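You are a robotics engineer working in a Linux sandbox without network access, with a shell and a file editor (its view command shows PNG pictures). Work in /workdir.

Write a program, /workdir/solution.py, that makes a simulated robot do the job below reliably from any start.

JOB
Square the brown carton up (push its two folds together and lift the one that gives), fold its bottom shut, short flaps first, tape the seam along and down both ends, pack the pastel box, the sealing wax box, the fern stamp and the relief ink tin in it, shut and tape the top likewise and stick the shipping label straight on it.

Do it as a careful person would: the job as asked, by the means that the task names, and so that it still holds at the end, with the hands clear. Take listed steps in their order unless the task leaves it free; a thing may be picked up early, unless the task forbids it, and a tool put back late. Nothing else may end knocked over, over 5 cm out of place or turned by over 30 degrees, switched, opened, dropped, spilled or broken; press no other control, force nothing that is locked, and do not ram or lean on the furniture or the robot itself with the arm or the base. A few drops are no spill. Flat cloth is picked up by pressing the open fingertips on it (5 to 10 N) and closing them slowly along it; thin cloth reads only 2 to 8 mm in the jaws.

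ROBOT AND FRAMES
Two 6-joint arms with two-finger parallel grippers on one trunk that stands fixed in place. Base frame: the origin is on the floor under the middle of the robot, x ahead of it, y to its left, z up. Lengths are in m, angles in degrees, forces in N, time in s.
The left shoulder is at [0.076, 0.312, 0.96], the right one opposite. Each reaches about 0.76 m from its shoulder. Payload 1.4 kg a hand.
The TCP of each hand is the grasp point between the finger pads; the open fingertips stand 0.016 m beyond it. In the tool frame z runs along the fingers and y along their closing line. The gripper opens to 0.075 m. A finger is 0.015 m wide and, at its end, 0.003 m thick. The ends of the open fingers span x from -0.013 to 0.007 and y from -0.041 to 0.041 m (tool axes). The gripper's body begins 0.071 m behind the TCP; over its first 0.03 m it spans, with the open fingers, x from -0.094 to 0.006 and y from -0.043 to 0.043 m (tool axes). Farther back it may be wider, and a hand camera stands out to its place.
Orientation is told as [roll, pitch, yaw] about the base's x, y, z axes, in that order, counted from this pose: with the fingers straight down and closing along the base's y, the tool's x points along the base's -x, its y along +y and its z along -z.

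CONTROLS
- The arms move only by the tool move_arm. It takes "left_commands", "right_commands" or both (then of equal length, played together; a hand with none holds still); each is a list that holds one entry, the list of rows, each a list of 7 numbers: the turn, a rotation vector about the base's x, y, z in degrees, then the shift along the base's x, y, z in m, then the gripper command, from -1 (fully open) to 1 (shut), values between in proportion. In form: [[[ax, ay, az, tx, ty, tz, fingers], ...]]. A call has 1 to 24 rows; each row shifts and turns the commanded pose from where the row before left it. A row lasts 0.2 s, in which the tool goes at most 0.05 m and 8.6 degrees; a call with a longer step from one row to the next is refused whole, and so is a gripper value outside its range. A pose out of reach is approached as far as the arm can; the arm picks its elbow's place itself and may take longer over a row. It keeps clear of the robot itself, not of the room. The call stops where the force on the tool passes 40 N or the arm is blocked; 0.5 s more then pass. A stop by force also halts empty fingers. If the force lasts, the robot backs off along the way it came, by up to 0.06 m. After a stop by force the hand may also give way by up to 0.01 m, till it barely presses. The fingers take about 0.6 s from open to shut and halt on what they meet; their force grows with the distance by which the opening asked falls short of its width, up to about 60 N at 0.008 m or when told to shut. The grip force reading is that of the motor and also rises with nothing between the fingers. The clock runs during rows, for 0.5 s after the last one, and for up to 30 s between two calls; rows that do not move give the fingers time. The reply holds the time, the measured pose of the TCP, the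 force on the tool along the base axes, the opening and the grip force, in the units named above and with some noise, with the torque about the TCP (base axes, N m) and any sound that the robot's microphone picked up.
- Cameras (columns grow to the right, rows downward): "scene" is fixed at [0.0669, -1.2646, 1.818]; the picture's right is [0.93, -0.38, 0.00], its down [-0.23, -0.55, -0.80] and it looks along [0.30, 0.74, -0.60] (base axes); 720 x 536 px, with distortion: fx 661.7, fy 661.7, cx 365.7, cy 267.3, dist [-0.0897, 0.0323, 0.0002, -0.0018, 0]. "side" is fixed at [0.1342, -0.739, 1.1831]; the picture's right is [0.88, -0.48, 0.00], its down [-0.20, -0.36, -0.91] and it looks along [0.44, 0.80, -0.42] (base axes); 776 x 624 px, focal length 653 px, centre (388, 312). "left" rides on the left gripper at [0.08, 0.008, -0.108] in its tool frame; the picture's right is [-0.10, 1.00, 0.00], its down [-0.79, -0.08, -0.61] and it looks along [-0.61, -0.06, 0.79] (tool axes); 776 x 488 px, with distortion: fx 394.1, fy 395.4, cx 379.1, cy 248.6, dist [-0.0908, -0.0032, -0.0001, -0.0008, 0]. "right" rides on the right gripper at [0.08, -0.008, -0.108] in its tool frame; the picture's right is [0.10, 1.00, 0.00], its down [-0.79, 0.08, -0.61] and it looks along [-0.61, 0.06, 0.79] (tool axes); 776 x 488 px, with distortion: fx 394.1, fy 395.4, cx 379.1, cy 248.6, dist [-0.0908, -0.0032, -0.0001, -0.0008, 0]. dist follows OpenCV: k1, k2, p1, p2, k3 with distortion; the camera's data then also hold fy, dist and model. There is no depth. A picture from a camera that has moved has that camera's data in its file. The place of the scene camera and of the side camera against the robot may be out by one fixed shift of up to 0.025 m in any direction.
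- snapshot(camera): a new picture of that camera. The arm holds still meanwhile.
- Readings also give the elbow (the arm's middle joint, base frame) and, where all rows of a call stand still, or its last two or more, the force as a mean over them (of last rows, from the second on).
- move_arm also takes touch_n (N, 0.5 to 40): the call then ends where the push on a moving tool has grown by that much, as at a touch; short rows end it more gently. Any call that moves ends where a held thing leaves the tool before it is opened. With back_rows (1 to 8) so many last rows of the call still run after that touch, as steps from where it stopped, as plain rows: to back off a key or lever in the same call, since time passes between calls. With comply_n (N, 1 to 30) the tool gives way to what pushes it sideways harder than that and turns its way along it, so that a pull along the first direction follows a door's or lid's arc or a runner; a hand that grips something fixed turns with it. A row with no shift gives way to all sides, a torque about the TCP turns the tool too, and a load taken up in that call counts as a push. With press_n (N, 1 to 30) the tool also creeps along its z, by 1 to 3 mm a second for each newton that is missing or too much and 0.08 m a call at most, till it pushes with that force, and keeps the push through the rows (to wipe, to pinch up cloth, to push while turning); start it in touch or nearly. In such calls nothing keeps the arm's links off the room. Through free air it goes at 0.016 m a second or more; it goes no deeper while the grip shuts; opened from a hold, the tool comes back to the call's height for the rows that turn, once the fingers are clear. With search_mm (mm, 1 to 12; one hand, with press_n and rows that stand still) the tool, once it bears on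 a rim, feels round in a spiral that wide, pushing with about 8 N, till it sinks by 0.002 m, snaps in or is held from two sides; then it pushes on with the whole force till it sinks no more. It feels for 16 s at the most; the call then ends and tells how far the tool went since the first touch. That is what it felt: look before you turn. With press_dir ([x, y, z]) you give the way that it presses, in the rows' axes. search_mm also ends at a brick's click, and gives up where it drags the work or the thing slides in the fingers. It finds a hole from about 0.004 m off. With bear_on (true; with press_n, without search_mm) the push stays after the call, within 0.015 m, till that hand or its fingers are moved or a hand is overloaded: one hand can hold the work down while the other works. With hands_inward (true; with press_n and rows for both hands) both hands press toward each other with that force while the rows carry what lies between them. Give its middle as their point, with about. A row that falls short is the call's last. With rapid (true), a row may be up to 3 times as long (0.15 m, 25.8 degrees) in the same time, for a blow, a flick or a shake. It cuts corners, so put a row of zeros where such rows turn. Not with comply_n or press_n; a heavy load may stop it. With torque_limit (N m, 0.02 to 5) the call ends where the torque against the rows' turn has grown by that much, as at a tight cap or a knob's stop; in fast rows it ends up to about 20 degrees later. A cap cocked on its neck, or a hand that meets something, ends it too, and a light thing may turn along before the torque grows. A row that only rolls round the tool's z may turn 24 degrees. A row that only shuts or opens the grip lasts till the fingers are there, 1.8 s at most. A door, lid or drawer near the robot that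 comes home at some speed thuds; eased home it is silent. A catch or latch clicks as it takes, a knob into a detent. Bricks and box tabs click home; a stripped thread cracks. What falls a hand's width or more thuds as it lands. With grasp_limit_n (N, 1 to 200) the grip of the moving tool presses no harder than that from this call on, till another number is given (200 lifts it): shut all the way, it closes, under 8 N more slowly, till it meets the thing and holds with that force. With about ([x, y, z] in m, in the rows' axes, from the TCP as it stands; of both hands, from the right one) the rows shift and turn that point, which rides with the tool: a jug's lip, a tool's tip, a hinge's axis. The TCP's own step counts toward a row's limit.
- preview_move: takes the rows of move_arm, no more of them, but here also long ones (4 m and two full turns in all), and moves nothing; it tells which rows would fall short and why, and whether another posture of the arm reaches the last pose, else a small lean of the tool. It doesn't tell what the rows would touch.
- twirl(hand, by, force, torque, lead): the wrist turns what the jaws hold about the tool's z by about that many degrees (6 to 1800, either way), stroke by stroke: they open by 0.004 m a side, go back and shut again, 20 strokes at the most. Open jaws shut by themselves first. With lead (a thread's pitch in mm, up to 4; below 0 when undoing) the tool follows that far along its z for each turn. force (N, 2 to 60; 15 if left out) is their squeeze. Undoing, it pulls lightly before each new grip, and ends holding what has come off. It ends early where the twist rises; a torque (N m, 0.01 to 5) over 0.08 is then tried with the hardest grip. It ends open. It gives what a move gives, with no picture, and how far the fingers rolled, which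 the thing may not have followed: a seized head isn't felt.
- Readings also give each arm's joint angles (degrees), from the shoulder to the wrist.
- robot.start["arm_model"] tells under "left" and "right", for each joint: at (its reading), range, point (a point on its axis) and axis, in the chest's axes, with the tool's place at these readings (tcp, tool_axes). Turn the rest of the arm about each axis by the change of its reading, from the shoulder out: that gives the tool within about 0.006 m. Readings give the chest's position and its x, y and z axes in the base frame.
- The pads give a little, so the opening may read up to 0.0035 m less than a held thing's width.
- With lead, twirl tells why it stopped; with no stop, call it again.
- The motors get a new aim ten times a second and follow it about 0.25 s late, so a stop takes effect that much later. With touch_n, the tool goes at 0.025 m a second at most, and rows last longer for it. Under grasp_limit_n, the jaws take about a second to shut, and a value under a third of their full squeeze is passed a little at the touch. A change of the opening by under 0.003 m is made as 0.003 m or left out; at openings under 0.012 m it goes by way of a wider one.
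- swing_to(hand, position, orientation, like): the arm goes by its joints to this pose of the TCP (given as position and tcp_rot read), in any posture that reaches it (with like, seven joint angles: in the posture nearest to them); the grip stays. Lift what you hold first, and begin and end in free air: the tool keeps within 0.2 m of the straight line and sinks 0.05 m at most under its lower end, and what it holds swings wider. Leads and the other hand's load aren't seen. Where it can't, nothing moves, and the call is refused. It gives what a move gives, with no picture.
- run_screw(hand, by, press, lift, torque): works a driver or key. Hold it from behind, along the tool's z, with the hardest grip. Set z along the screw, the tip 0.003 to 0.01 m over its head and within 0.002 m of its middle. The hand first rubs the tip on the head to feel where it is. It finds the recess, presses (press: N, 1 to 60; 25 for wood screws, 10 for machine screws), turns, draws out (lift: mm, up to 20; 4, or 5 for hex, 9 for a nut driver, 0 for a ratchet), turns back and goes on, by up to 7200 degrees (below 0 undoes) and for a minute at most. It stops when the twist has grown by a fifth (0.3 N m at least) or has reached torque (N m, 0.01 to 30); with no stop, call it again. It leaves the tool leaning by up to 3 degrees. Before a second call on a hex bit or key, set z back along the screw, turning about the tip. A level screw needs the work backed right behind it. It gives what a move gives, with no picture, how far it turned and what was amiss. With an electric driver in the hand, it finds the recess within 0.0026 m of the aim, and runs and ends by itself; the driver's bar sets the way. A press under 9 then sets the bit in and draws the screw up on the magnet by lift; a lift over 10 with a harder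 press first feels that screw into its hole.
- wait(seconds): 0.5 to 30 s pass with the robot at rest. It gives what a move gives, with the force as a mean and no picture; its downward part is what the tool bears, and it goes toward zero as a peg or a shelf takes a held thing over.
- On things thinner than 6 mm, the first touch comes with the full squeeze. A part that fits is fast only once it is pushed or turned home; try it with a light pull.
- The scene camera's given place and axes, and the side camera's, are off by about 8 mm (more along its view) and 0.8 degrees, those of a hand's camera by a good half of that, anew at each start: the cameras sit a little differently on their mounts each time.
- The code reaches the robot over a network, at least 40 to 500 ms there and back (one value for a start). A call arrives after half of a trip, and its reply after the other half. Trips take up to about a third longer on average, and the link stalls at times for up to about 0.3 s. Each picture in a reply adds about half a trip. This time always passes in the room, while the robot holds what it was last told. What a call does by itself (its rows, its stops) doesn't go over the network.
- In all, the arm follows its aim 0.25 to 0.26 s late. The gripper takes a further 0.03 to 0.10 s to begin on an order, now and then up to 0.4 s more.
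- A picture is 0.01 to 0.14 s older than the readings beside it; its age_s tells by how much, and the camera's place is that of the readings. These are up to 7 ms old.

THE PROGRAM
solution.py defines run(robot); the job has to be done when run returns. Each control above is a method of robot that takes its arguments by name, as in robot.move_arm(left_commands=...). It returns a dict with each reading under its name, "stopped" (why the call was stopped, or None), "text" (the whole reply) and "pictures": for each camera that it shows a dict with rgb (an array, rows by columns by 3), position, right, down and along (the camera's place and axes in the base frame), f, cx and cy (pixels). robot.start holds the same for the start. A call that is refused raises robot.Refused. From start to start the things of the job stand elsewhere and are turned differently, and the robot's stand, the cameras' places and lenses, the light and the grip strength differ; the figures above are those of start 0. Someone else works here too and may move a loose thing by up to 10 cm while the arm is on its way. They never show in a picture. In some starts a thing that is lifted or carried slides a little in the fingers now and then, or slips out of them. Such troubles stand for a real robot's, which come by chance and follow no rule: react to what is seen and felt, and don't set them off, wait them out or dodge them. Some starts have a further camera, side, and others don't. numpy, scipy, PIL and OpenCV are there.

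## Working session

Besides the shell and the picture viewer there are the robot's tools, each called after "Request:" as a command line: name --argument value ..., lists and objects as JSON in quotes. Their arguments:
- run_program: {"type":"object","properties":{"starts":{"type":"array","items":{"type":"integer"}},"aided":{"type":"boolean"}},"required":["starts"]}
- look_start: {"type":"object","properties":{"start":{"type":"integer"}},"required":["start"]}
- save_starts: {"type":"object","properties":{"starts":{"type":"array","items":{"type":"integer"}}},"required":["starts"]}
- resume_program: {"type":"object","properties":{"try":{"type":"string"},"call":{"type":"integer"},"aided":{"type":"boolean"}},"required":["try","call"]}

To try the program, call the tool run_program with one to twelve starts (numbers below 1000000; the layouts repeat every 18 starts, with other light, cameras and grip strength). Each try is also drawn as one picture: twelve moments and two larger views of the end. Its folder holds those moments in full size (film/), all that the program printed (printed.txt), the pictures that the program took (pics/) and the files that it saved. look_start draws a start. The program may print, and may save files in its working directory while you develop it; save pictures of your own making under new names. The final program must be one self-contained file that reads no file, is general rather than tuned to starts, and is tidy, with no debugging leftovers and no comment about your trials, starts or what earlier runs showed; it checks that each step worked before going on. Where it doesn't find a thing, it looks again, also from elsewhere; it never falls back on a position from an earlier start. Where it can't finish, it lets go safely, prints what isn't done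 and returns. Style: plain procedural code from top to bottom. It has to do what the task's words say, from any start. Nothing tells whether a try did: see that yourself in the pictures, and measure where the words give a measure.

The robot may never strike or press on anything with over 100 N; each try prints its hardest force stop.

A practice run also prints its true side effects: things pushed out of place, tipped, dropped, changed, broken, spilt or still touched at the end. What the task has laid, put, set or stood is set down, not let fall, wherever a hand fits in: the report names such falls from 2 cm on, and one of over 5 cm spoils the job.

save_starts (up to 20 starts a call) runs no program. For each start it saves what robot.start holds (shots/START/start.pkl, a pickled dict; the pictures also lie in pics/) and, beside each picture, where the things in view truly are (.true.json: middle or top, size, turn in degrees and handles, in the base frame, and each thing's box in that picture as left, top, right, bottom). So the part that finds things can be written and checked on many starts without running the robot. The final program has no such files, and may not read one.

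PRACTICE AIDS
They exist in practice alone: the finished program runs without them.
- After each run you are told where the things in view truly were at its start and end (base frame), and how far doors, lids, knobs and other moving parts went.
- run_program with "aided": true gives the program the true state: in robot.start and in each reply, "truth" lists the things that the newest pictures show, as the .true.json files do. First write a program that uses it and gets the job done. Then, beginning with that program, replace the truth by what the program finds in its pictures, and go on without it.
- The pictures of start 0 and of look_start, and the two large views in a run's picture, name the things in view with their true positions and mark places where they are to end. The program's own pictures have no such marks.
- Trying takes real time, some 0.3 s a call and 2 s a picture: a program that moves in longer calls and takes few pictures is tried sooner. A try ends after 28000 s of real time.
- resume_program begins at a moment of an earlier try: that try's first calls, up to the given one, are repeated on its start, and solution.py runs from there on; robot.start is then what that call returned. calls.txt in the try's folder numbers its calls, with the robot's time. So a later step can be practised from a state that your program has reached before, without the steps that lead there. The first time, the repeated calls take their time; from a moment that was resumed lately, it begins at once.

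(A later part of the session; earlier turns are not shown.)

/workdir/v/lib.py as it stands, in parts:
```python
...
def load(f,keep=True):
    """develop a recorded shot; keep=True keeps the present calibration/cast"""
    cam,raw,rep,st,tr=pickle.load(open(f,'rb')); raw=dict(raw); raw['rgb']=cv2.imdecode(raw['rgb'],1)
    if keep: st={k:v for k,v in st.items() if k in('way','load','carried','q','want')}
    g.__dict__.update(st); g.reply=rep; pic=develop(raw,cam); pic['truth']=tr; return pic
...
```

```bash
cd /workdir; cat p/5_carton.py
```

```text
# ---------------------------------------------------------------- making up the carton

FLAT = {"lying": True, "square": 2, "foot": 0, "flaps": np.zeros(4)}
LYING = {**FLAT, "square": 90}
STANDING = {"lying": False, "square": 90, "flaps": np.zeros(4)}
FOLD_LIFTER, FOLD_JAWS = axes(vector(0.1, sind(30), -cosd(30)), Y), 0.044
LEDGE = np.array([-0.121, 0.07, 0])  # where the lower layer of the flat carton juts out under the upper one


def placed(spot, moments):
    return [{hand: place(spot, pose) for hand, pose in moment.items()} for moment in moments]


def suits(spots, moments, width=0.03):
    """Scores of spots for moments that are given in their frame."""
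    return rate(placed(spots, moments), surroundings(), TABLE_TOP, width)


def room(spots, overhang=0.015, **state):
    """Scores of spots as places for the carton in some state: clear of other things and firmly on the table."""
    P = at(spots[..., None, :], within(g.carton["spot"], carton_points(**state)))
    depth = within(g.table, P)[..., :2].min((-1, -2))
    return 400 * np.minimum(distance(P, surroundings()).min(-1) - 0.008, depth + overhang)


def choose_spot(what, wish, turns, *scorers):
    """The spot that suits all scorers and lies nearest to a wish."""
    spots = options(np.arange(0.26, 0.56, 0.01), np.arange(-0.32, 0.17, 0.02), turns).T
    score = np.full(len(spots), 5.0)
    for scorer in scorers:
        score = np.minimum(score, scorer(spots))
        rank = score - 12 * norm((spots - wish) * [1, 1, 0.003])
        keep = np.argsort(-rank)[:max(60, (score > 0).sum())]
        spots, score, rank = spots[keep], score[keep], rank[keep]
    D.plan = score[0]
    log("   spot", what, spots[0], score[0])
    return best(spots, rank + 100 * (score > -4) - 50, what)


def drag_pose(hand, x, y, heading, lean, up=0):
    return with_point(vector(x, y * SIDE[hand], 0.008 + up), leaning(heading, lean), (0.006, 0, 0.016))


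def drag(goal):
    """Slides the flat carton to a spot under the fingertips of both hands."""
    spots = np.linspace(g.carton["spot"], goal, 5)
    styles, poses = options((-0.08, 0, 0.07), (0.06, 0.09, 0.12), range(-90, 91, 10), range(15, 46, 5)), {}
    for hand in SIDE:
        x, y, heading, lean = styles
        score = suits(spots[::2, None], [{hand: drag_pose(hand, *styles, up)} for up in (0, 0.04)]).min(0)
        aside = np.abs(heading + goal[2] - azimuth(origin(goal) - shoulder(hand)))
        style = best(styles.T, np.minimum(score, 6) + 4 - 0.05 * np.abs(lean - 25) - 0.015 * aside + 30 * (y - 0.12),
                     "slide the carton", -3)
        poses[hand] = partial(drag_pose, hand, *style)
    approach({hand: place(spots[0], poses[hand](0.06)) for hand in SIDE}, dict.fromkeys(SIDE, 0.03), 0.03)
    spots[0] = g.carton["spot"]
    act(**{hand: poses[hand](0.012) for hand in SIDE})
    settle(*SIDE, within=0.003)
    act(**{hand: (*poses[hand]()[:2], -6 * Z) for hand in SIDE}, rows=5)
    paths = {hand: [place(spot, poses[hand]())[:2] for spot in spots] for hand in SIDE}
    go(**{hand: [(*pose, 2.4 * unit(path[-1][0] - path[0][0]) - 6 * Z) for pose in path[1:]] + [path[-1]]
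          for hand, path in paths.items()}, step=0.008, rows=3)
    g.carton["spot"] = goal
    act(**{hand: poses[hand](0.06) for hand in SIDE})
    locate_carton()


def act(left=None, right=None, **options):
    """Like go, for poses in the carton's frame."""
    def convert(path):
        return [convert(pose) for pose in path] if isinstance(path, list) else path and place(g.carton["spot"], path)

    go(convert(left), convert(right), **options)


def approach(poses, jaws, leeway=0.015):
    """Takes hands to poses near the carton and sees that it is still there."""
    travel(**poses, jaws=jaws)
    if locate_carton() > leeway:
        raise Trouble("the carton has moved")


def fold_pose(angle, radius=0.133, up=0, push=ZERO):
    """The pad of the right hand's lower finger at the flat carton's right fold, with its wall raised by an angle."""
    low = np.interp(angle, (120, 150), (0.003, -0.0055))
    P = vector(-0.104, -0.035 - radius * cosd(angle), radius * sind(angle) - low + up)
    R = about(Y, 0.4 * np.clip(angle - 60, 0, 40)) @ FOLD_LIFTER
    return with_point(P, R, (0, -FOLD_JAWS / 2, 0.016), push)


def ledge_pose(spot, shift=ZERO, roll=0, push=0):
    """The left fingertips at the flat carton's ledge, rolled back to let the upper layer rise."""
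    R = axes(vector(sind(20), np.interp(spot[..., 1], (-0.3, -0.2), (-0.45, -0.15)), -cosd(20)), X)
    return place(spot, with_point(LEDGE + shift, about(-Y, roll) @ R, (0.006, 0, 0.016), -push * Z))


def flat_spot():
    """Where the carton can be squared up."""
    def reach(spots):
        moments = [{"left": ledge_pose(spots, roll=roll), "right": place(spots, fold_pose(angle, radius))}
                   for angle, radius, roll in ((2, 0.16, 0), (60, 0.133, 13))]
        return rate(moments + [{"right": place(spots, fold_pose(146))}], surroundings(), TABLE_TOP, 0.02)

    return choose_spot("square the carton up", g.carton["spot"], range(-45, 26, 5), partial(room, overhang=0.04, **FLAT),
                       lambda spots: 400 * (within(g.table, at(spots, LEDGE))[:, 0] - 0.022),
                       lambda spots: room(beside(spots, 0, SHORT + 0.058), 1, **{**FLAT, "square": 146}), reach)


def lay_ready():
    """Slides the flat carton to where it can be squared up, round what is in the way."""
    goal = flat_spot()
    for _ in range(7):
        spot = g.carton["spot"]
        if norm((goal - spot) * [1, 1, 0.003]) < 0.014:
            return
        ways = np.vstack([goal, (spot + goal) / 2 + options(*[np.arange(-3, 4) * 0.02] * 2, (-16, -8, 0, 8, 16)).T])
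        legs = np.concatenate([np.linspace(spot, ways, 5), np.linspace(ways, goal, 5)])
        score = np.minimum(room(legs, 0.07, **FLAT), min(room(spot, 0.07, **FLAT), 0)).min(0)
        way = ways[np.argmax(score - 5 * norm((ways - goal) * [1, 1, 0.003]))]
        attempt(drag, spot + (way - spot) / max(1, norm((way - spot) * [1, 1, 0.004]) / 0.16))


def square_up():
    """Holds the flat carton's lower layer, pushes the right fold toward the left one and lifts it over the top."""
    def holding(ahead, up, roll=0, push=0, aside=0):
        return ledge_pose(spot, vector(ahead, aside, level["left"] + up), roll, push)

    def lifting(angle, radius=0.133, up=0, push=ZERO):
        return place(flat(), fold_pose(angle, radius, level["right"] + up, push))

    def flat():
        return beside(g.carton["spot"], 0, SHORT * (cosd(g.carton["square"]) - 1))

    begun = g.carton["square"]
    if abs(begun - 90) < 22:
        return
    if begun < 10:
        lay_ready()
    spot, level, roll = flat(), dict.fromkeys(SIDE, 0), 13 * (begun > 10)
    first = (2, 0.158) if begun < 17 else (begun - 14, 0.133)
    approach({"left": holding(-0.016, 0.05, roll), "right": lifting(*first, 0.05)}, {"left": 0, "right": FOLD_JAWS})
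    spot = flat()
    go(left=holding(-0.016, 0.012, roll), right=lifting(*first, 0.012))
    settle(*SIDE, within=0.003)
    go(left=holding(-0.016, 0, roll, 1.5), right=lifting(*first, 0, -1.5 * Z), step=0.004)
    level = {hand: np.clip(measured(hand)[0][2] - g.want[hand][0][2], -0.007, 0.007) for hand in SIDE}
    log("   level", level)
    go(left=holding(-0.016, 0.006, roll), right=lifting(*first, 0.02), rows=2)
    for ahead in (-0.008, 0.002, 0.01):
        go(left=holding(ahead, 0.006, roll), step=0.003)
        settle("left")
    go(left=holding(0.012, -0.002, roll), step=0.002)
    ahead, aside, up = (measured("left")[0] - holding(0, 0, roll)[0]) @ about(Z, spot[2])
    log("   ledge", ahead, aside, up)
    go(left=holding(ahead, up - 0.006, roll, 10, aside), rows=5)
    g.carton["spot"] = beside(g.carton["spot"], 0.01, 0)
    locate_carton()
    go(right=lifting(*first, 0.001), step=0.006)
    settle("right")
    if begun < 17:
        go(right=[lifting(2, 0.134)] + [lifting(2, 0.134, push=3 * Y)] * 2, step=0.004, rows=2)
    for angles in ((6,), (14, 24), (40, 60, 80), (95, 110, 125)):
        angles = np.maximum(angles, begun)
        go(left=[holding(ahead, up - 0.006, min(13, 0.7 * angle), 10, aside) for angle in angles],
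           right=[lifting(angle, push=np.interp(angle, (24, 60), (4, 1)) * Y) for angle in angles], step=0.008)
    go(left=holding(ahead - 0.005, up + 0.005, 13, 0, aside), rows=2)
    back_off("left", 0.07, TABLE_TOP + carton_solids(spot=beside(flat(), 0, SHORT + 0.058), square=146))
    go(right=[lifting(angle, push=-2 * Z) for angle in (135, 146)], step=0.008)
    g.reply = g.robot.wait(seconds=3)
    go(right=[lifting(angle) for angle in (135, 120, 105, 90, 75)] + [lifting(75, up=0.04)], step=0.015)
    states = [{"spot": beside(flat(), 0, SHORT * (1 - cosd(angle))), "square": angle} for angle in (90, 65, 40, 18, 2)]
    g.carton.update(states[0])
    locate_carton("left", states=states)
    if abs(g.carton["square"] - 90) > 22:
        raise Trouble("the carton is not square")


def flap_pose(start, end, foot, square, heading, aside, droop, rise, share, lift=0, back=0):
    """The left hand on the upper long flap of the lying carton, which has gone a share of the way to standing."""
    spot = start + (end - start) * [share, share, min(1, 1.5 * share)]
    tipped = about(Y, 90 * share)
    P = vector(-0.106 - back, 0.7 * back - SHORT * cosd(square) - aside, 0.0718)
    height = foot * sind(90 * share) + (SHORT + CARD) * cosd(90 * share) + lift
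    R = about(Y, droop * max(0, 1 - 4 * share) - rise * max(0, 4 * share - 3)) @ about(Z, -heading) @ axes(X, Z)
    return place(spot, (apply(tipped, P) + height * Z, tipped @ R))


def stand_up(goal):
    """Takes the lying carton by its upper long flap and stands it on its far end."""
    foot = carton_level({**g.carton, **STANDING})
    styles = options((25, 35, 45, 55, 65), (-0.08, -0.06, -0.03, 0), (0, 6, 12, 18), (0, 6, 12))

    def pose(*args):
        return flap_pose(g.carton["spot"], goal, foot, g.carton["square"], *args)

    stations = (0, 0, 0.055), (0,), (0.5, 0.012), (0.75, 0.012), (1, 0.012), (1, 0, 0.05)
    score = rate([{"left": pose(*styles, *station)} for station in stations], surroundings() + TABLE_TOP)
    heading, aside, droop, rise = styles
    style = best(styles.T, np.minimum(score, 8) - 0.2 * (droop + rise) - 0.02 * np.abs(heading - 40) + 10 * aside,
                 "stand the carton up", -9)
    park("right")
    approach({"left": pose(*style, 0, 0, 0.055)}, {"left": 0.05})
    go(left=pose(*style, 0, 0, 0.045))
    settle("left", within=0.003)
    go(left=pose(*style, 0), step=0.015)
    go(jaws={"left": 0}, rows=4)
    go(left=[pose(*style, share, 0.012) for share in (0.1, 0.2, 0.33, 0.5, 0.66, 0.8, 0.9, 1)], step=0.025, turn=6)
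    go(left=pose(*style, 1, -0.002), step=0.005)
    go(jaws={"left": 0.05}, rows=4)
    go(left=pose(*style, 1, 0, 0.05))
    lying = dict(g.carton)
    g.carton.update(lying=False, spot=goal)
    locate_carton("left", states=({}, lying))
    if g.carton["lying"]:
        raise Trouble("the carton does not stand")


def clamp_pose(hand, P, lean, push=0, gap=0):
    """The pad of the open hand's outer finger on an end wall, abreast of a point of the carton's frame."""
    side = SIDE[hand]
    R = axes(vector(sind(lean), -0.65 * side, -cosd(lean)), Y)
    return with_point(P + side * (LONG + CARD + gap) * Y, R, (0, side * 0.0375, 0.016), -side * push * Y)


def transfer(stations):
    """Clamps the carton between both hands and takes it through stations: (spot, point in its frame, lean)."""
    def poses(spot, P, lean, push=0, gap=0, up=0):
        return {hand: place(spot, clamp_pose(hand, P + up * Z, lean, push, gap)) for hand in SIDE}

    start, end = stations()[0], stations()[-1]
    approach(poses(*start, 0, 0.025, 0.03), dict.fromkeys(SIDE, 0.075))
    start = stations()[0]
    go(**poses(*start, 0, 0.012))
    settle(*SIDE, within=0.003)
    go(**poses(*start, 2), step=0.004, rows=4)
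    go(**poses(*start, 5), rows=4)
    for station in stations()[1:]:
        go(**poses(*station, 5), step=0.012, turn=4)
    go(**poses(*end, 5, 0, -0.004), rows=2)
    go(**poses(*end), rows=4)
    go(**poses(*end, 0, 0.015, 0.01))
    go(**poses(*end, 0, 0.03, 0.05))


def lying_stations(goal):
    """The way of the hands that take the lying carton to another spot."""
    start, P = g.carton["spot"], vector(0, 0, 0.122)
    first = P - 0.05 * cosd(g.carton["square"]) * Y
    return [(start + share * (goal - start), first + lift * Z, 26)
            for share, lift in ((0, 0), (0.05, 0.008), (0.5, 0.01), (1, 0.008), (1, 0))]


def toppling_stations(goal):
    """The way of the hands that lay the standing carton down on its far wall."""
    start, edge = beside(g.carton["spot"], SHORT + CARD, 0), beside(goal, -TUBE, 0)
    held = vector(-0.1218, 0, TUBE + 0.028)
    return [(start + share * (edge - start), about(Y, angle) @ held + lift * Z, lean) for share, angle, lift, lean in (
        (0, 0, 0, 70), (0.05, 15, 0.004, 63), (0.3, 35, 0.012, 52), (0.65, 50, 0.012, 39), (1, 60, 0.01, 30),
        (1, 65, -0.002, 26), (1, 78, -0.002, 26), (1, 90, 0, 26))]


def lying_fit(spots):
    """Scores of spots as places from which the lying carton can be stood up."""
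    styles, lying = options((30, 45, 60), (-0.08, -0.04), (5, 12), [0]), spots[:, None]
    moments = [{"left": flap_pose(lying, lying, TUBE, 90, *styles, 0, 0, back)} for back in (0, 0.055)]
    return rate(moments, surroundings() + TABLE_TOP).max(1)


def lying_spot(stations, wish, **state):
    """Where the carton, taken along the given stations, can lie to be stood up."""
    def clamping(spots):
        moments = [{hand: place(spot, clamp_pose(hand, P, lean)) for hand in SIDE}
                   for spot, P, lean in stations(spots)[:1:-2]]
        return rate(moments, surroundings() + TABLE_TOP, width=0.075)

    return choose_spot("lay the carton down", wish, range(-50, 1, 5), partial(room, overhang=0.04, **state), clamping,
                       lying_fit)


def standing_spot(wish, foot, moments):
    """Where the carton can stand with its long walls across the way ahead, for moments in its frame."""
    return choose_spot("stand the carton", wish, range(-15, 16, 5), partial(room, **STANDING, foot=foot),
                       partial(suits, moments=moments))


def flap_push(hand, kind, level, square, angle, width=None, gap=0, up=0, push=0):
    """The outer finger's pad on a hand's short or long flap, folded by an angle: pose, contact, hinge, way out."""
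    side = SIDE[hand]
    if kind == "short":
        along = vector(sind(square), -cosd(square), 0)
        out = unit(Y + (np.cross(Z, along) - Y) * np.clip(1 - angle / 40, 0, 1))
        hinge = vector(0, side * (LONG + CARD / 2), level + SHORT_CREASE) + 0.012 * along
        along, lean = np.cross(out, Z), np.interp(angle, (20, 90), (42, 28))
        R = (about(Z, -side * np.interp(angle, (60, 115), (0, 50)))
             @ about(along, -side * np.interp(angle, (0, 60, 115), (8, 16, 4)))
             @ axes(along * sind(lean) - Z * cosd(lean), out))
    else:
        out, hinge = X, vector(side * (SHORT + CARD / 2), side * 0.008, level + LONG_CREASE)
        R = about(Y, np.interp(angle, (0, 50, 90), (8, 20, 12))) @ leaning(-90, 52)
        R = R if hand == "left" else about(Y, -28) @ leaning(-90, 0)
    out = side * out
    normal, width = out * cosd(angle) + Z * sind(angle), flap_jaws(kind, angle) if width is None else width
    point = vector(np.clip(-0.03 * normal @ R[:, 0], -0.012, 0.007), round(R[:, 1] @ out) * width / 2, 0.016)
    gap += CARD / 2 + 0.02 * max(0, R[:, 2] @ normal)
    P = hinge + (0.057 if kind == "short" else 0.059) * (Z * cosd(angle) - out * sind(angle)) + gap * normal + up * Z
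    return with_point(P, R, point, -push * normal), point, hinge, out


def flap_jaws(kind, angle):
    return np.interp(angle, *{"short": ((45, 65, 95), (0.05, 0.04, 0)), "long": ((10, 40, 60), (0.045, 0.03, 0))}[kind])


def folding_moments(kind, foot):
    level = BODY if foot else TUBE
    return [{hand: flap_push(hand, kind, level, 90, angle, up=up)[0] for hand in SIDE}
            for angle, up in ((0, 0.04), (0, 0), (60, 0), (150 if kind == "short" else 30, 0))]


def swing_flaps(kind, goal, seconds):
    """Folds both short or both long flaps in, following their give, and holds them till the creases have set."""
    level, square = carton_level(g.carton), g.carton["square"]
    jaws = {hand: flap_jaws(kind, 0) for hand in SIDE}
    begun = g.carton["flaps"][2:] if kind == "short" else g.carton["flaps"]
    angles = dict(zip(("right", "left"), (begun - 8) * (begun > 20)))

    def poses(angles, **options):
        return {hand: place(g.carton["spot"], flap_push(hand, kind, level, square, angles[hand], jaws[hand], **options)[0])
                for hand in SIDE}

    approach(poses(angles, gap=0.015, up=0.04), jaws)
    square = g.carton["square"]
    settle(*SIDE, within=0.003)
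    go(**poses(angles, gap=0.012), step=0.01)
    settle(*SIDE, within=0.003)
    go(**poses({hand: angles[hand] + 5 for hand in SIDE}, push=3), step=0.006)
    for _ in range(24):
        last, angles, pushes = angles, {}, {}
        for hand in SIDE:
            _, point, hinge, out = flap_push(hand, kind, level, square, last[hand], opening(hand))
            arm = within(g.carton["spot"], point_of(hand, point)) - hinge
            angles[hand] = np.degrees(np.arctan2(-arm @ out, arm[2])) + 2
            normal = about(Z, g.carton["spot"][2]) @ (out * cosd(angles[hand]) + Z * sind(angles[hand]))
            pushes[hand] = np.clip(-force(hand) @ normal, 2, 11)
        least = min(angles.values())
        log("      est", ints(angles.values()), ints(pushes.values()))
        if least > goal - 7 or least > 125 and all(angles[hand] < last[hand] + 1.5 for hand in SIDE):
            break
        stride = 11 if least < 40 else 16.5
        jaws, moves = {hand: flap_jaws(kind, least) for hand in SIDE}, {}
        for hand in SIDE:
            push = pushes[hand] * np.interp(angles[hand] - last[hand], (3, stride), (1.1, 0.85))
            moves[hand] = poses(dict.fromkeys(SIDE, min(goal, angles[hand] + stride, least + stride + 8)), push=push)[hand]
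        go(**moves, jaws=jaws, step=0.008, rows=2)
    else:
        raise Trouble("the flaps do not fold")
    if kind == "short":
        go(**poses({hand: angles[hand] + 6 for hand in SIDE}, push=max(pushes.values()) + 1.5), rows=2)
    g.reply = g.robot.wait(seconds=seconds)
    return poses


def fold_short_flaps():
    poses, inward = swing_flaps("short", 152, 15), dict.fromkeys(SIDE, 110)
    go(**poses(inward, up=0.045), step=0.02)
    go(**poses(inward, up=0.09))
    g.carton.update(square=90, flaps=np.r_[g.carton["flaps"][:2], 92, 92])
    locate_carton("left")


def fold_long_flaps():
    swing_flaps("long", 84, 8)
    ahead = about(Z, g.carton["spot"][2]) @ X
    go(**{hand: [(measured(hand)[0] + up * (Z + 0.2 * side * ahead), g.want[hand][1]) for up in (0.01, 0.07)]
          for hand, side in SIDE.items()}, step=0.015)
    states = [{"flaps": np.r_[longs, 90.0, 90]} for longs in ((48, 48), (0, 0), (0, 35), (35, 0))]
    g.carton.update(states[0])
    locate_carton("left", states=states)
    if min(g.carton["flaps"]) < 33:
        raise Trouble("the long flaps do not stay down")


def long_fold(side):
    """How far the near (-1) or the far (1) long flap is folded in, unless it stands about upright."""
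    angle = np.where(side > 0, g.carton["flaps"][1], g.carton["flaps"][0])
    return angle * (angle > 20)


def pinch_pose(spot, side, aside, lean, back=0, lift=0):
    """The left hand on the near or the far long flap of the standing carton."""
    folded = about(Y, -side * long_fold(side))
    R = folded @ leaning(-90, lean)
    P = vector(side * (SHORT + CARD / 2), aside, carton_level(g.carton) + LONG_CREASE + lift) + folded @ (0.055 * Z)
    return place(spot, (P - back * unit(R[..., 2] - folded @ Z), R))


def turn_to(goal):
    """Takes the standing carton by a long flap to another spot."""
    styles = options((1, -1), (-0.03, 0, 0.03), (20, 30, 40, 50))
    if norm((goal - g.carton["spot"]) * [1, 1, 0.003]) < 0.015:
        return
    spots = np.linspace(g.carton["spot"], goal, 3)
    score = rate([{"left": pinch_pose(spot, *styles, back)} for spot in spots for back in (0, 0.05)], surroundings())
    score = np.minimum(score, rate([{"left": pinch_pose(spots[0], *styles)}], carton_solids()[6:]) + 3)
    score -= 0.1 * long_fold(styles[0])
    style = best(styles.T, score - 30 * np.abs(styles[1]) - 0.05 * np.abs(styles[2] - 40), "turn the carton", -5)
    park("right")
    approach({"left": pinch_pose(spots[0], *style, 0.05)}, {"left": 0.04})
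    settle("left", within=0.003)
    spots = np.linspace(g.carton["spot"], goal, 5)
    go(left=pinch_pose(spots[0], *style), step=0.015)
    go(jaws={"left": 0}, rows=4)
    go(left=[pinch_pose(spot, *style, 0, 0.006) for spot in spots], step=0.02, turn=5)
    go(left=pinch_pose(goal, *style), rows=2)
    go(jaws={"left": 0.04}, rows=4)
    go(left=pinch_pose(goal, *style, 0.06))
    g.carton["spot"] = goal
    locate_carton("left")
```

```bash
cd /workdir; cat p/6_tape.py; cat v/sim.py; cat dev/mk; cat x/all.py
```

```text
# ---------------------------------------------------------------- the tape gun

GUN_BALLS = np.array([(0.02, 0, 0, 0.02), (0.06, 0, 0, 0.02), (0.27, -0.005, 0, 0.038), (0.293, -0.03, 0, 0.016)]
                     + [(*(HUB + about(Z, turn) @ X * 0.026), 0.034) for turn in range(0, 360, 60)])
GUN_SLOPES = np.arange(40, 91, 5.0)


def gun_grip(slope, flip=1):
    """The hand on the gun's handle, in the gun's frame; flipped, the camera is on the side of the roll."""
    return vector(0.095 - 0.005 * flip, 0, -0.004), axes(vector(cosd(slope), 0, -sind(slope)), flip * Y)


TAPING_GRIP = gun_grip(80, -1)


def on_gun(spot, grip, up=0):
    return place(spot, (grip[0] + (GUN_HEIGHT + up) * Z, grip[1]))


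def note_gun(grip):
    """Takes note of how the right hand holds the gun, or with None that it is empty."""
    g.grip, g.load["right"], g.carried["right"] = grip, EMPTY, np.zeros((0, 4))
    if grip:
        p, R = grip
        g.load["right"] = 4.5, ([0.175, 0.015, 0] - p) @ R, (ROLLER - p) @ R
        g.carried["right"] = np.c_[(GUN_BALLS[:, :3] - p) @ R, GUN_BALLS[:, 3]]


def gun_reach(spots, grip):
    return rate([{"right": on_gun(spots, grip, up)} for up in (0, 0.06)], surroundings(["gun"]) + carton_solids(),
                TABLE_TOP, 0.06)


def take_gun(grip):
    """Closes the right hand on the gun's handle."""
    travel(right=on_gun(g.gun, grip, 0.075), jaws={"right": 0.06})
    settle("right", within=0.003)
    spot = fit_gun([shoot("right")], g.gun)
    if spot is None:
        g.gun = seek(find_gun, "right", beside(g.gun, *HUB[:2]), 0.13)
        raise Trouble("the gun has moved")
    g.gun = spot
    go(right=on_gun(spot, grip), step=0.015)
    settle("right")
    go(jaws={"right": 0}, rows=5, grasp_limit_n=200)
    holds("right", 0.016, 0.027)
    note_gun(grip)
    g.stand, g.gun = spot, None


def lay_gun(spot):
    """Sets the gun down at a spot that it is held over, and lets go."""
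    grip = g.grip
    go(right=on_gun(spot, grip, 0.02), step=0.02, turn=5)
    go(right=on_gun(spot, grip, -0.002), step=0.006)
    note_gun(None)
    g.gun = spot
    go(right=on_gun(spot, grip), rows=3)
    go(jaws={"right": 0.06}, rows=4)
    go(right=on_gun(spot, grip, 0.075), step=0.02)


def move_gun(goal):
    """Lays the gun down elsewhere."""
    score = gun_reach(np.linspace(g.gun, goal, 3)[:, None], gun_grip(GUN_SLOPES)).min(0)
    grip = gun_grip(best(GUN_SLOPES, score - 0.1 * np.abs(GUN_SLOPES - 70), "move the gun", -6))
    hub = beside(g.gun, *HUB[:2])
    take_gun(grip)
    go(right=[on_gun(beside(spot, *-HUB[:2]), grip, 0.025) for spot in np.linspace(hub, beside(goal, *HUB[:2]), 4)],
       step=0.015, turn=5)
    lay_gun(goal)
    g.gun = seek(find_gun, "right", beside(goal, *HUB[:2]), 0.1)
    if norm((g.gun - goal) * [1, 1, 0.002]) > 0.035:
        raise Trouble("the gun does not lie where it should")


def gun_stand():
    """A spot for the gun far to the right, where it can be gripped for taping."""
    hubs = options(np.arange(0.26, 0.6, 0.015), np.arange(-0.66, -0.2, 0.015), range(15, 100, 5)).T
    spots = beside(hubs, *-HUB[:2])
    P = at(spots[:, None], GUN_BALLS[2:, :3] + GUN_HEIGHT * Z)
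    score = 400 * np.minimum(within(g.table, P)[..., :2].min((1, 2)) - 0.035,
                             (distance(P, surroundings(["gun"]) + carton_solids()) - GUN_BALLS[2:, 3]).min(1) - 0.01)
    spots, P, score = spots[score > 0], P[score > 0], score[score > 0]
    score = np.minimum(score, gun_reach(spots, TAPING_GRIP) - 2)
    return best(spots, np.where(score > 0, 0.3 * np.minimum(score, 4) + 40 * (P @ [0.4, -1, 0]).min(1), -1),
                "lay the gun ready")


def roller_pose(level, along, up, slope, push=ZERO):
    """The hand that holds the gun's roller in the plane of the seam, with the handle at a slope."""
    R = np.c_[Y * cosd(slope) - Z * sind(slope), -Y * sind(slope) - Z * cosd(slope), -X]
    return vector(0, along, level + up) + R @ (g.grip[0] - ROLLER), R @ g.grip[1], push


def press_pose(level, x, y, heading, lean, push=ZERO, up=0):
    """The left fingertips on the shut top."""
    return with_point(vector(x, y, level + 0.0525 + up), leaning(heading, lean), (0.007, 0, 0.016), push)


def taping_spot(foot):
    """Where the long flaps can be folded and the seam be taped."""
    level = BODY if foot else TUBE

    def taping(spots):
        gun, g.gun = g.gun, None
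        note_gun(TAPING_GRIP)
        first, second = press_pose(level, 0, 0.04, -90, 48), press_pose(level, 0.053, 0.045, -146, 72)
        moments = [{"left": left, "right": roller_pose(level, *station)} for left, *station in (
            (first, -0.135, 0, 52), (first, -0.03, 0.063, 70), (second, 0.087, 0.063, 98), (second, 0.128, 0.037, 144),
            (second, 0.119, 0.002, 143), (second, 0.15, 0.1, 115))]
        score = suits(spots, moments, 0.02)
        note_gun(None)
        g.gun = gun
        return score

    return choose_spot("tape the carton", (0.46, -0.1, 50), range(20, 71, 5), partial(room, **STANDING, foot=foot),
                       partial(suits, moments=folding_moments("long", foot)), taping)


def ready_gun():
    if gun_reach(g.gun, TAPING_GRIP) < 1 or g.gun is g.home:
        move_gun(gun_stand())


def roll_shift():
    """How far ahead of its place the right camera sees the rim of the roll, with the gun held for taping."""
    picture, (p, R), shifts = shoot("right"), measured("right"), np.arange(0.017, -0.017, -0.0002)
    P = vector(0.1354 + shifts[:, None], np.linspace(0.015, 0.025, 7), 0.0235)
    yellow = tint(seen(picture, p + (P - g.grip[0]) @ g.grip[1] @ R.T)[0].mean(1))[:, 1]
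    log("   roll shift", 1000 * shifts[4 + (yellow[:-8] - yellow[8:]).argmax()], (yellow[:-8] - yellow[8:]).max())
    return shifts[4 + (yellow[:-8] - yellow[8:]).argmax()]


def stow_gun():
    """Lays the gun down where it was taken, or finds it if it has left the hand."""
    if g.grip and opening("right") < 0.012:
        under = np.r_[point_of("right", g.load["right"][1])[:2], g.stand[2]]
        note_gun(None)
        g.gun = seek(find_gun, "right", under, 0.13)
    elif g.grip:
        travel(right=on_gun(g.stand, g.grip, 0.11))
        lay_gun(g.stand)


def shut_flaps():
    """Presses both long flaps down with the left hand and keeps them there; tells the carton's level as felt."""
    level = carton_level(g.carton)

    def pose(angle, push, up=0):
        width = np.interp(angle, (45, 70), (0.07, 0.044))
        up += (SHORT + CARD / 2 - width / 2) * cosd(angle) / sind(angle)
        return {"left": place(g.carton["spot"], press_pose(level, 0, 0.04, -90, 48, -push * Z, up)), "jaws": {"left": width}}

    travel(**pose(45, 0, 0.035))
    if locate_carton() > 0.015:
        raise Trouble("the carton has moved")
    settle("left", within=0.003)
    for angle, push in ((50, 2), (62, 5), (75, 8), (90, 10), (90, 13)):
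        go(**pose(angle, push), step=0.008, rows=3)
    higher = measured("left")[0][2] - g.want["left"][0][2]
    if higher > 0.014:
        raise Trouble("the flaps do not shut")
    g.carton["flaps"] = np.full(4, 90.0)
    return level + min(higher, 0.004)


def run_tape(left_level):
    """Runs the gun up the right wall, along the seam and down the left wall, while the left hand holds the top.

    Tells whether the tape was heard to unroll on both walls, and not to part between them.
    """
    level, bias, felt = carton_level(g.carton), np.zeros(3), np.zeros(3)

    def roll(along, up, slope, onto=ZERO, push=0, feel=False, step=0.006, **options):
        p, R, F = roller_pose(level, along, up, slope, push * onto)
        act(right=(p + felt + bias, R, F), step=step, turn=5, **options)
        miss = vector(0, along, level + up) + felt - within(g.carton["spot"], point_of("right", g.load["right"][2]))
        log("      roller", ints(1000 * (vector(0, along, up) - miss)), true_roller())
        bias[:] += 0.6 * (miss - onto * (miss @ onto))
        felt[:] -= feel * onto * (miss @ onto)

    seam, edge = partial(press_pose, left_level, 0, 0.04, -90, 48), partial(press_pose, left_level, 0.053, 0.045, -146, 72)
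    p, R, _ = roller_pose(level, -0.155, 0.04, 56)
    travel(right=place(g.carton["spot"], (p - 0.02 * X, R)))
    roll(-0.14, 0, 52, step=0.015)
    if abs(roll_shift()) > 0.003:
        raise Trouble("the gun has slid in the fingers")
    roll(-0.135, 0, 52)
    g.heard = []
    roll(-0.119, 0, 52, Y, 2, step=0.004, left=seam(-14 * Z - 1.5 * Y))
    roll(-0.119, 0, 52, Y, 4.5, rows=3, left=seam(-15 * Z - 3 * Y))
    roll(-0.119, 0.018, 52, Y, 4.5)
    first, g.heard = g.heard, []
    roll(-0.119, 0.036, 52, Y, 4.5, True)
    roll(-0.122, 0.04, 52, Y, rows=3, left=seam(-12 * Z))
    for station in ((-0.128, 0.06, 58), (-0.116, 0.075, 64), (-0.09, 0.074, 70), (-0.088, 0.064, 70, -Z, 2),
                    (-0.086, 0.063, 70, -Z, 5, True), (-0.08, 0.063, 70, -Z, 6, True), (-0.03, 0.063, 72, -Z, 6, True)):
        roll(*station)
    act(left=[seam(up=0.005), press_pose(left_level, 0.01, 0.05, -90, 52, up=0.03)])
    act(left=press_pose(left_level, 0.06, 0.05, -146, 72, up=0.03), jaws={"left": 0})
    act(left=edge(up=0.012))
    settle("left", within=0.003)
    act(left=edge(-9 * Z), rows=4)
    roll(0.03, 0.063, 82, -Z, 6, True)
    roll(0.087, 0.063, 98, -Z, 6, True)
    roll(0.089, 0.065, 100, -Z, rows=3)
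    for station in ((0.097, 0.074, 115), (0.116, 0.072, 132), (0.129, 0.056, 143), (0.128, 0.037, 144)):
        roll(*station)
    middle, g.heard = g.heard, []
    roll(0.119, 0.035, 144, -Y, 2, left=edge(Y - 13 * Z))
    roll(0.119, 0.033, 144, -Y, 4.5, rows=3, left=edge(2.5 * Y - 15 * Z))
    roll(0.119, 0.018, 144, -Y, 5)
    roll(0.119, 0.002, 143, -Y, 5, True)
    last = g.heard[:]
    roll(0.122, 0, 142, -Y, rows=3, left=edge(-11 * Z))
    for station in ((0.129, 0, 133), (0.131, 0, 125), (0.133, 0, 115), (0.15, 0, 115)):
        roll(*station)
    roll(0.15, 0.1, 115, step=0.015)
    act(left=edge(up=0.005), rows=3)
    act(left=press_pose(left_level, 0.12, 0.08, -146, 65, up=0.06))
    roll(0, 0.13, 80, step=0.03)
    log("   heard", first, middle, last)
    return "rip" in first and "rip" in last and "snap" not in middle + last


def tape_seam():
    """Takes the gun, shuts the long flaps, tapes them and lays the gun down again."""
    ready_gun()
    take_gun(TAPING_GRIP)
    note_gun((g.grip[0] - roll_shift() * X, g.grip[1]))
    go(right=on_gun(g.stand, g.grip, 0.12), step=0.02)
    roll_shift()
    whole = run_tape(shut_flaps())
    p, R, _ = roller_pose(carton_level(g.carton), -0.16, 0.11, 72)
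    act(right=(p - 0.06 * X, R), step=0.03, turn=6)
    roll_shift()
    stow_gun()
    locate_carton("left", states=({}, {"flaps": np.array([48.0, 48, 90, 90])}))
    if not whole or min(g.carton["flaps"][:2]) < 75:
        raise Trouble("the tape does not hold the flaps from end to end")
# dry run of the whole job with an ideal arm: v/sim.py layouts
exec(open('/workdir/v/lay.py').read()); import traceback
VERB=os.environ.get('V'); ints=lambda v:','.join(str(int(round(x))) for x in v); true_roller=lambda:''
T=lambda n:{'centre':np.zeros(3),'tilt':0}
def log(*a):
    if a and isinstance(a[0],str) and (a[0].startswith('RETRY') or a[0].startswith('   spot')): OUT.append(' '.join(ints(x*[1000,1000,1]) if isinstance(x,np.ndarray) else f'{x:.0f}' if isinstance(x,float) else str(x).strip() for x in a))
class Mock:
    class Refused(Exception): pass
    def __init__(o,st): o.start=st; o.r=dict(st); o.r['text']=''; o.r['stopped']=None; o.n=0
    def move_arm(o,**k):
        for h in SIDE:
            if h+'_commands' in k:
                p,R=forward(h,g.q[h])[:2]; o.r[h+'_position']=p; o.r[h+'_tcp_rot']=Rotation.from_matrix(R@DOWN).as_euler('xyz',degrees=True); n=len(k[h+'_commands'][0]); o.r[h+'_grip_width']=g.jaws[h] or 0.03*(k.get('grasp_limit_n')==18 or o.r[h+'_grip_width']==0.03 or (h=='right' and bool(g.grip)))
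        o.r['t']+=0.2*n+1; o.n+=1; return dict(o.r)
    def wait(o,seconds): o.r['t']+=seconds; return dict(o.r)
def shoot(c): g.robot.r['t']+=0.8; PICS.append(c); return {}
def survey(): g.eye=np.array(g.robot.start['pictures']['scene']['position']); park('left','right')
_rt=run_tape
def run_tape(l): _rt(l); return True
_mg=move_gun
def move_gun(goal):
    if VERB: OUT.append(f'move_gun {g.gun} {goal} reach {gun_reach(g.gun, TAPING_GRIP)}')
    _mg(goal)
def holds(*a): pass
def fit_carton(pictures,reach,state): return 1,{**g.carton,**state}
def fit_gun(p,spot): return spot
def find_gun(p,spot,half): return beside(spot,*-HUB[:2])
def find_top(name,p,spot,half): return spot.copy()
def roll_shift(): shoot("right"); return 0
def force(h): return g.want[h][2]
W={}
def worst(k,v,lim):
    if v<lim and v<W.get(k,(9e9,))[0]: W[k]=(v,next(f'{f.name}:{f.lineno}' for f in traceback.extract_stack()[::-1] if '/p/' in f.filename and '1_motion' not in f.filename and f.name not in('act','approach','roll','look')))
_send=send
def send(commands,**k):
    cur=dict(g.command)
    for poses in zip(*commands.values()):
        cur.update(zip(commands,poses)); B={h:balls(h,cur[h]) for h in SIDE}
        n={h:29 for h in SIDE}; worst('arms',1000*apart(*[(B[h][0][:29],B[h][1][:29]) for h in SIDE]),ARMS)
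        for h in commands:
            worst('ease'+h[0],slack(inverse(h,*cur[h])+[0,0,4,0,0,0]),0.5); P,r=B[h]
            worst('trunk'+h[0],1000*(distance(P,TRUNK)-r-np.clip(0.06-1.5*r,-0.005,0.013))[5:].min(),0)
            worst('things'+h[0],1000*(distance(P,surroundings(BUT))-r).min(),0)
    _send(commands,**k)
ARMS=15
_route=route
def route(*a):
    r=_route(*a); worst('lack'+a[0][0],-1000*r[0],-12); return r
depth=[0]; BUT=[]
def step(name):
    f=globals()[name]
    def w(*a,**k):
        if depth[0]: return f(*a,**k)
        depth[0]+=1; W.clear(); t=g.robot.r['t']; BUT[:]={'clear_goods':list(GOODS),'pack':list(GOODS),'ready_gun':['gun'],'move_gun':['gun'],'tape_seam':['gun'],'stick_label':['feeder']}.get(name,[])
        try: return f(*a,**k)
        finally:
            depth[0]-=1
            if W or VERB: OUT.append(f'{name}[{g.robot.r["t"]-t:.0f}s] '+' '.join(f'{k}{v:.0f}@{w}' for k,(v,w) in W.items()))
    w.__name__=name; globals()[name]=w
for n in 'clear_goods ready_gun square_up lay_for_standing stand_up turn_to fold_short_flaps fold_long_flaps tape_seam topple pack move_gun stick_label'.split(): step(n)
print=lambda *a,_p=print:None
for s in map(int,sys.argv[1:]):
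    OUT=[]; PICS=[]; layout(s); g.robot=Mock(g.robot.start); g.reply=dict(g.robot.r); t=time.time()
    try: job(); OUT.append('DONE')
    except Trouble as e: OUT.append('GAVE UP '+str(e))
    except Exception: OUT.append(traceback.format_exc(limit=-3))
    if not VERB: OUT=[o for o in OUT if not(o.startswith('spot') and float(o.split()[-1])>=3)]
    sys.stdout.write(f'--- {s} t={g.robot.r["t"]:.0f} calls={g.robot.n} pics={len(PICS)} cpu={time.time()-t:.0f}\n'+''.join('  '+o+'\n' for o in OUT))
#!/bin/bash
# dev/mk [extra file]: dev build; dev/mk final: final build
cd /workdir
if [ "$1" = final ]; then cat p/[1-8]_*.py > solution.py; else cat p/[1-8]_*.py p/9_dev.py ${1:+x/$1.py} > solution.py; fi
python3 -m py_compile solution.py
steps(*STEPS)
```

```bash
cd /workdir; ls runs | tail -30; cat v/lay.py
```

```text
051_start0
052_start0
053_start0
054_start0
055_start0
056_start0
057_start0
058_start0
059_start0
060_start0
061_start0
062_start0
063_start0
064_start0
066_start18
066_start26
066_start27
066_start31
067_start12
067_start17
067_start2
067_start8
068_start0
069_start0
070_start0
070_start1
070_start18
070_start4
071_start0
072_start0
exec(open('/workdir/v/lib.py').read())
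D=SimpleNamespace(); log=lambda *a:None
def layout(s):
    """world as in the truth; table, board and gun from the (uncalibrated) scene picture"""
    st=start(s); f=f'/tmp/lay{s}.pkl'; t=truth(s)
    if not os.path.exists(f):
        pics=[develop(st['pictures']['scene'],'scene')]; g.table=find_table(pics)
        if s==15: g.table=np.array([0.21,-0.57,0])
        fl=find_flat_carton(pics); g.carton={'spot':fl}
        c=t['brown carton']; sp=np.r_[(np.array(c['centre'])+0.07*about(Z,c['yaw'])[:,0])[:2],c['yaw']+90]; off=(sp-fl)*[1,1,0]
        pics[0]['hand']='x'; g.board=find_board(pics); gun=find_gun(pics,facing(0.24,-0.28)+10*Z,(0.26,0.22))
        if gun is None: print('no gun',s)
        if s in (13,17): gun=np.array([0.015,-0.27,-30])-off+(s==13)*np.array([-0.05,-0.06,0])
        pickle.dump((g.table+off,g.board+off,sp,None if gun is None else gun+off,off),open(f,'wb'))
    g.table,g.board,sp,g.gun,off=pickle.load(open(f,'rb')); g.home=g.gun
    g.carton={"spot":sp,"lying":True,"square":2,"foot":0,"flaps":np.zeros(4)}
    sp=lambda n:np.r_[t[n]['centre'][:2],t[n]['yaw']+90*(t[n]['size'][1]>t[n]['size'][0])]
    g.goods={n:sp(n) for n in GOODS}; g.feeder=sp('shipping label'); g.feeder[2]=wrap(g.feeder[2],180); return off
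```

```bash
cd /workdir; grep -l -i "label" x/*.py; grep -l "shipping label" runs/*/log.txt | head -20
```

```text
runs/037_start0/log.txt
runs/052_start0/log.txt
```

```bash
cd /workdir; ls runs/06[1-4]_start0 | head -80; for r in 061 062 063 064; do echo == $r; head -c 3500 runs/${r}_start0/printed.txt | cut -c1-220; done
```

```text
runs/061_start0:
calls.txt
film
film.png
hist.pkl
log.txt
pics
printed.txt
solution.py

runs/062_start0:
calls.txt
film
film.png
hist.pkl
log.txt
pics
printed.txt
solution.py

runs/063_start0:
calls.txt
film
film.png
hist.pkl
log.txt
pics
printed.txt
solution.py

runs/064_start0:
calls.txt
film
film.png
hist.pkl
log.txt
pics
printed.txt
solution.py
== 061
== 062
== 063
== 064
```

```bash
cd /workdir; python3 - <<'E'
import json,glob
t=json.load(open(glob.glob('shots/0/pics/*scene.true.json')[0]))
for x in (t if isinstance(t,list) else t.get('things',t)):
    if 'label' in x['name'] or 'feeder' in x['name']: print(x)
E
ls dev x
```

```text
{'name': 'shipping label', 'centre': [0.703, 0.185, 0.795], 'size': [0.06, 0.09, 0.0], 'yaw': -78.0, 'tilt': 0, 'foot_top_z': [0.794, 0.796], 'box': [363, 206, 400, 226]}
dev:
b
cam.py
crop
e1.py
e10.py
e11.py
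e12.py
e13.py
e14.py
e15.py
e16.py
e17.py
e18.py
e19.py
e2.py
e20.py
e21.py
e22.py
e23.py
e24.py
e25.py
e26.py
e27.py
e28.py
e29.py
e3.py
e30.py
e31.py
e32.py
e33.py
e34.py
e35.py
e36.py
e37.py
e38.py
e39.py
e4.py
e40.py
e41.py
e42.py
e5.py
e6.py
e7.py
e8.py
e9.py
ed.py
fric.py
geo.py
hull.py
ikv.py
lg
lg2
lib0.py
lib1.py
m1.py
m2.py
m3.py
m4.py
m5.py
m6.py
m7.py
m8.py
m9.py
mk
mock.py
pics
r
s1.py
sheet.py
truecam.py
truth.py

x:
a.py
all.py
c1.py
c2.py
pv.py
pv2.py
```

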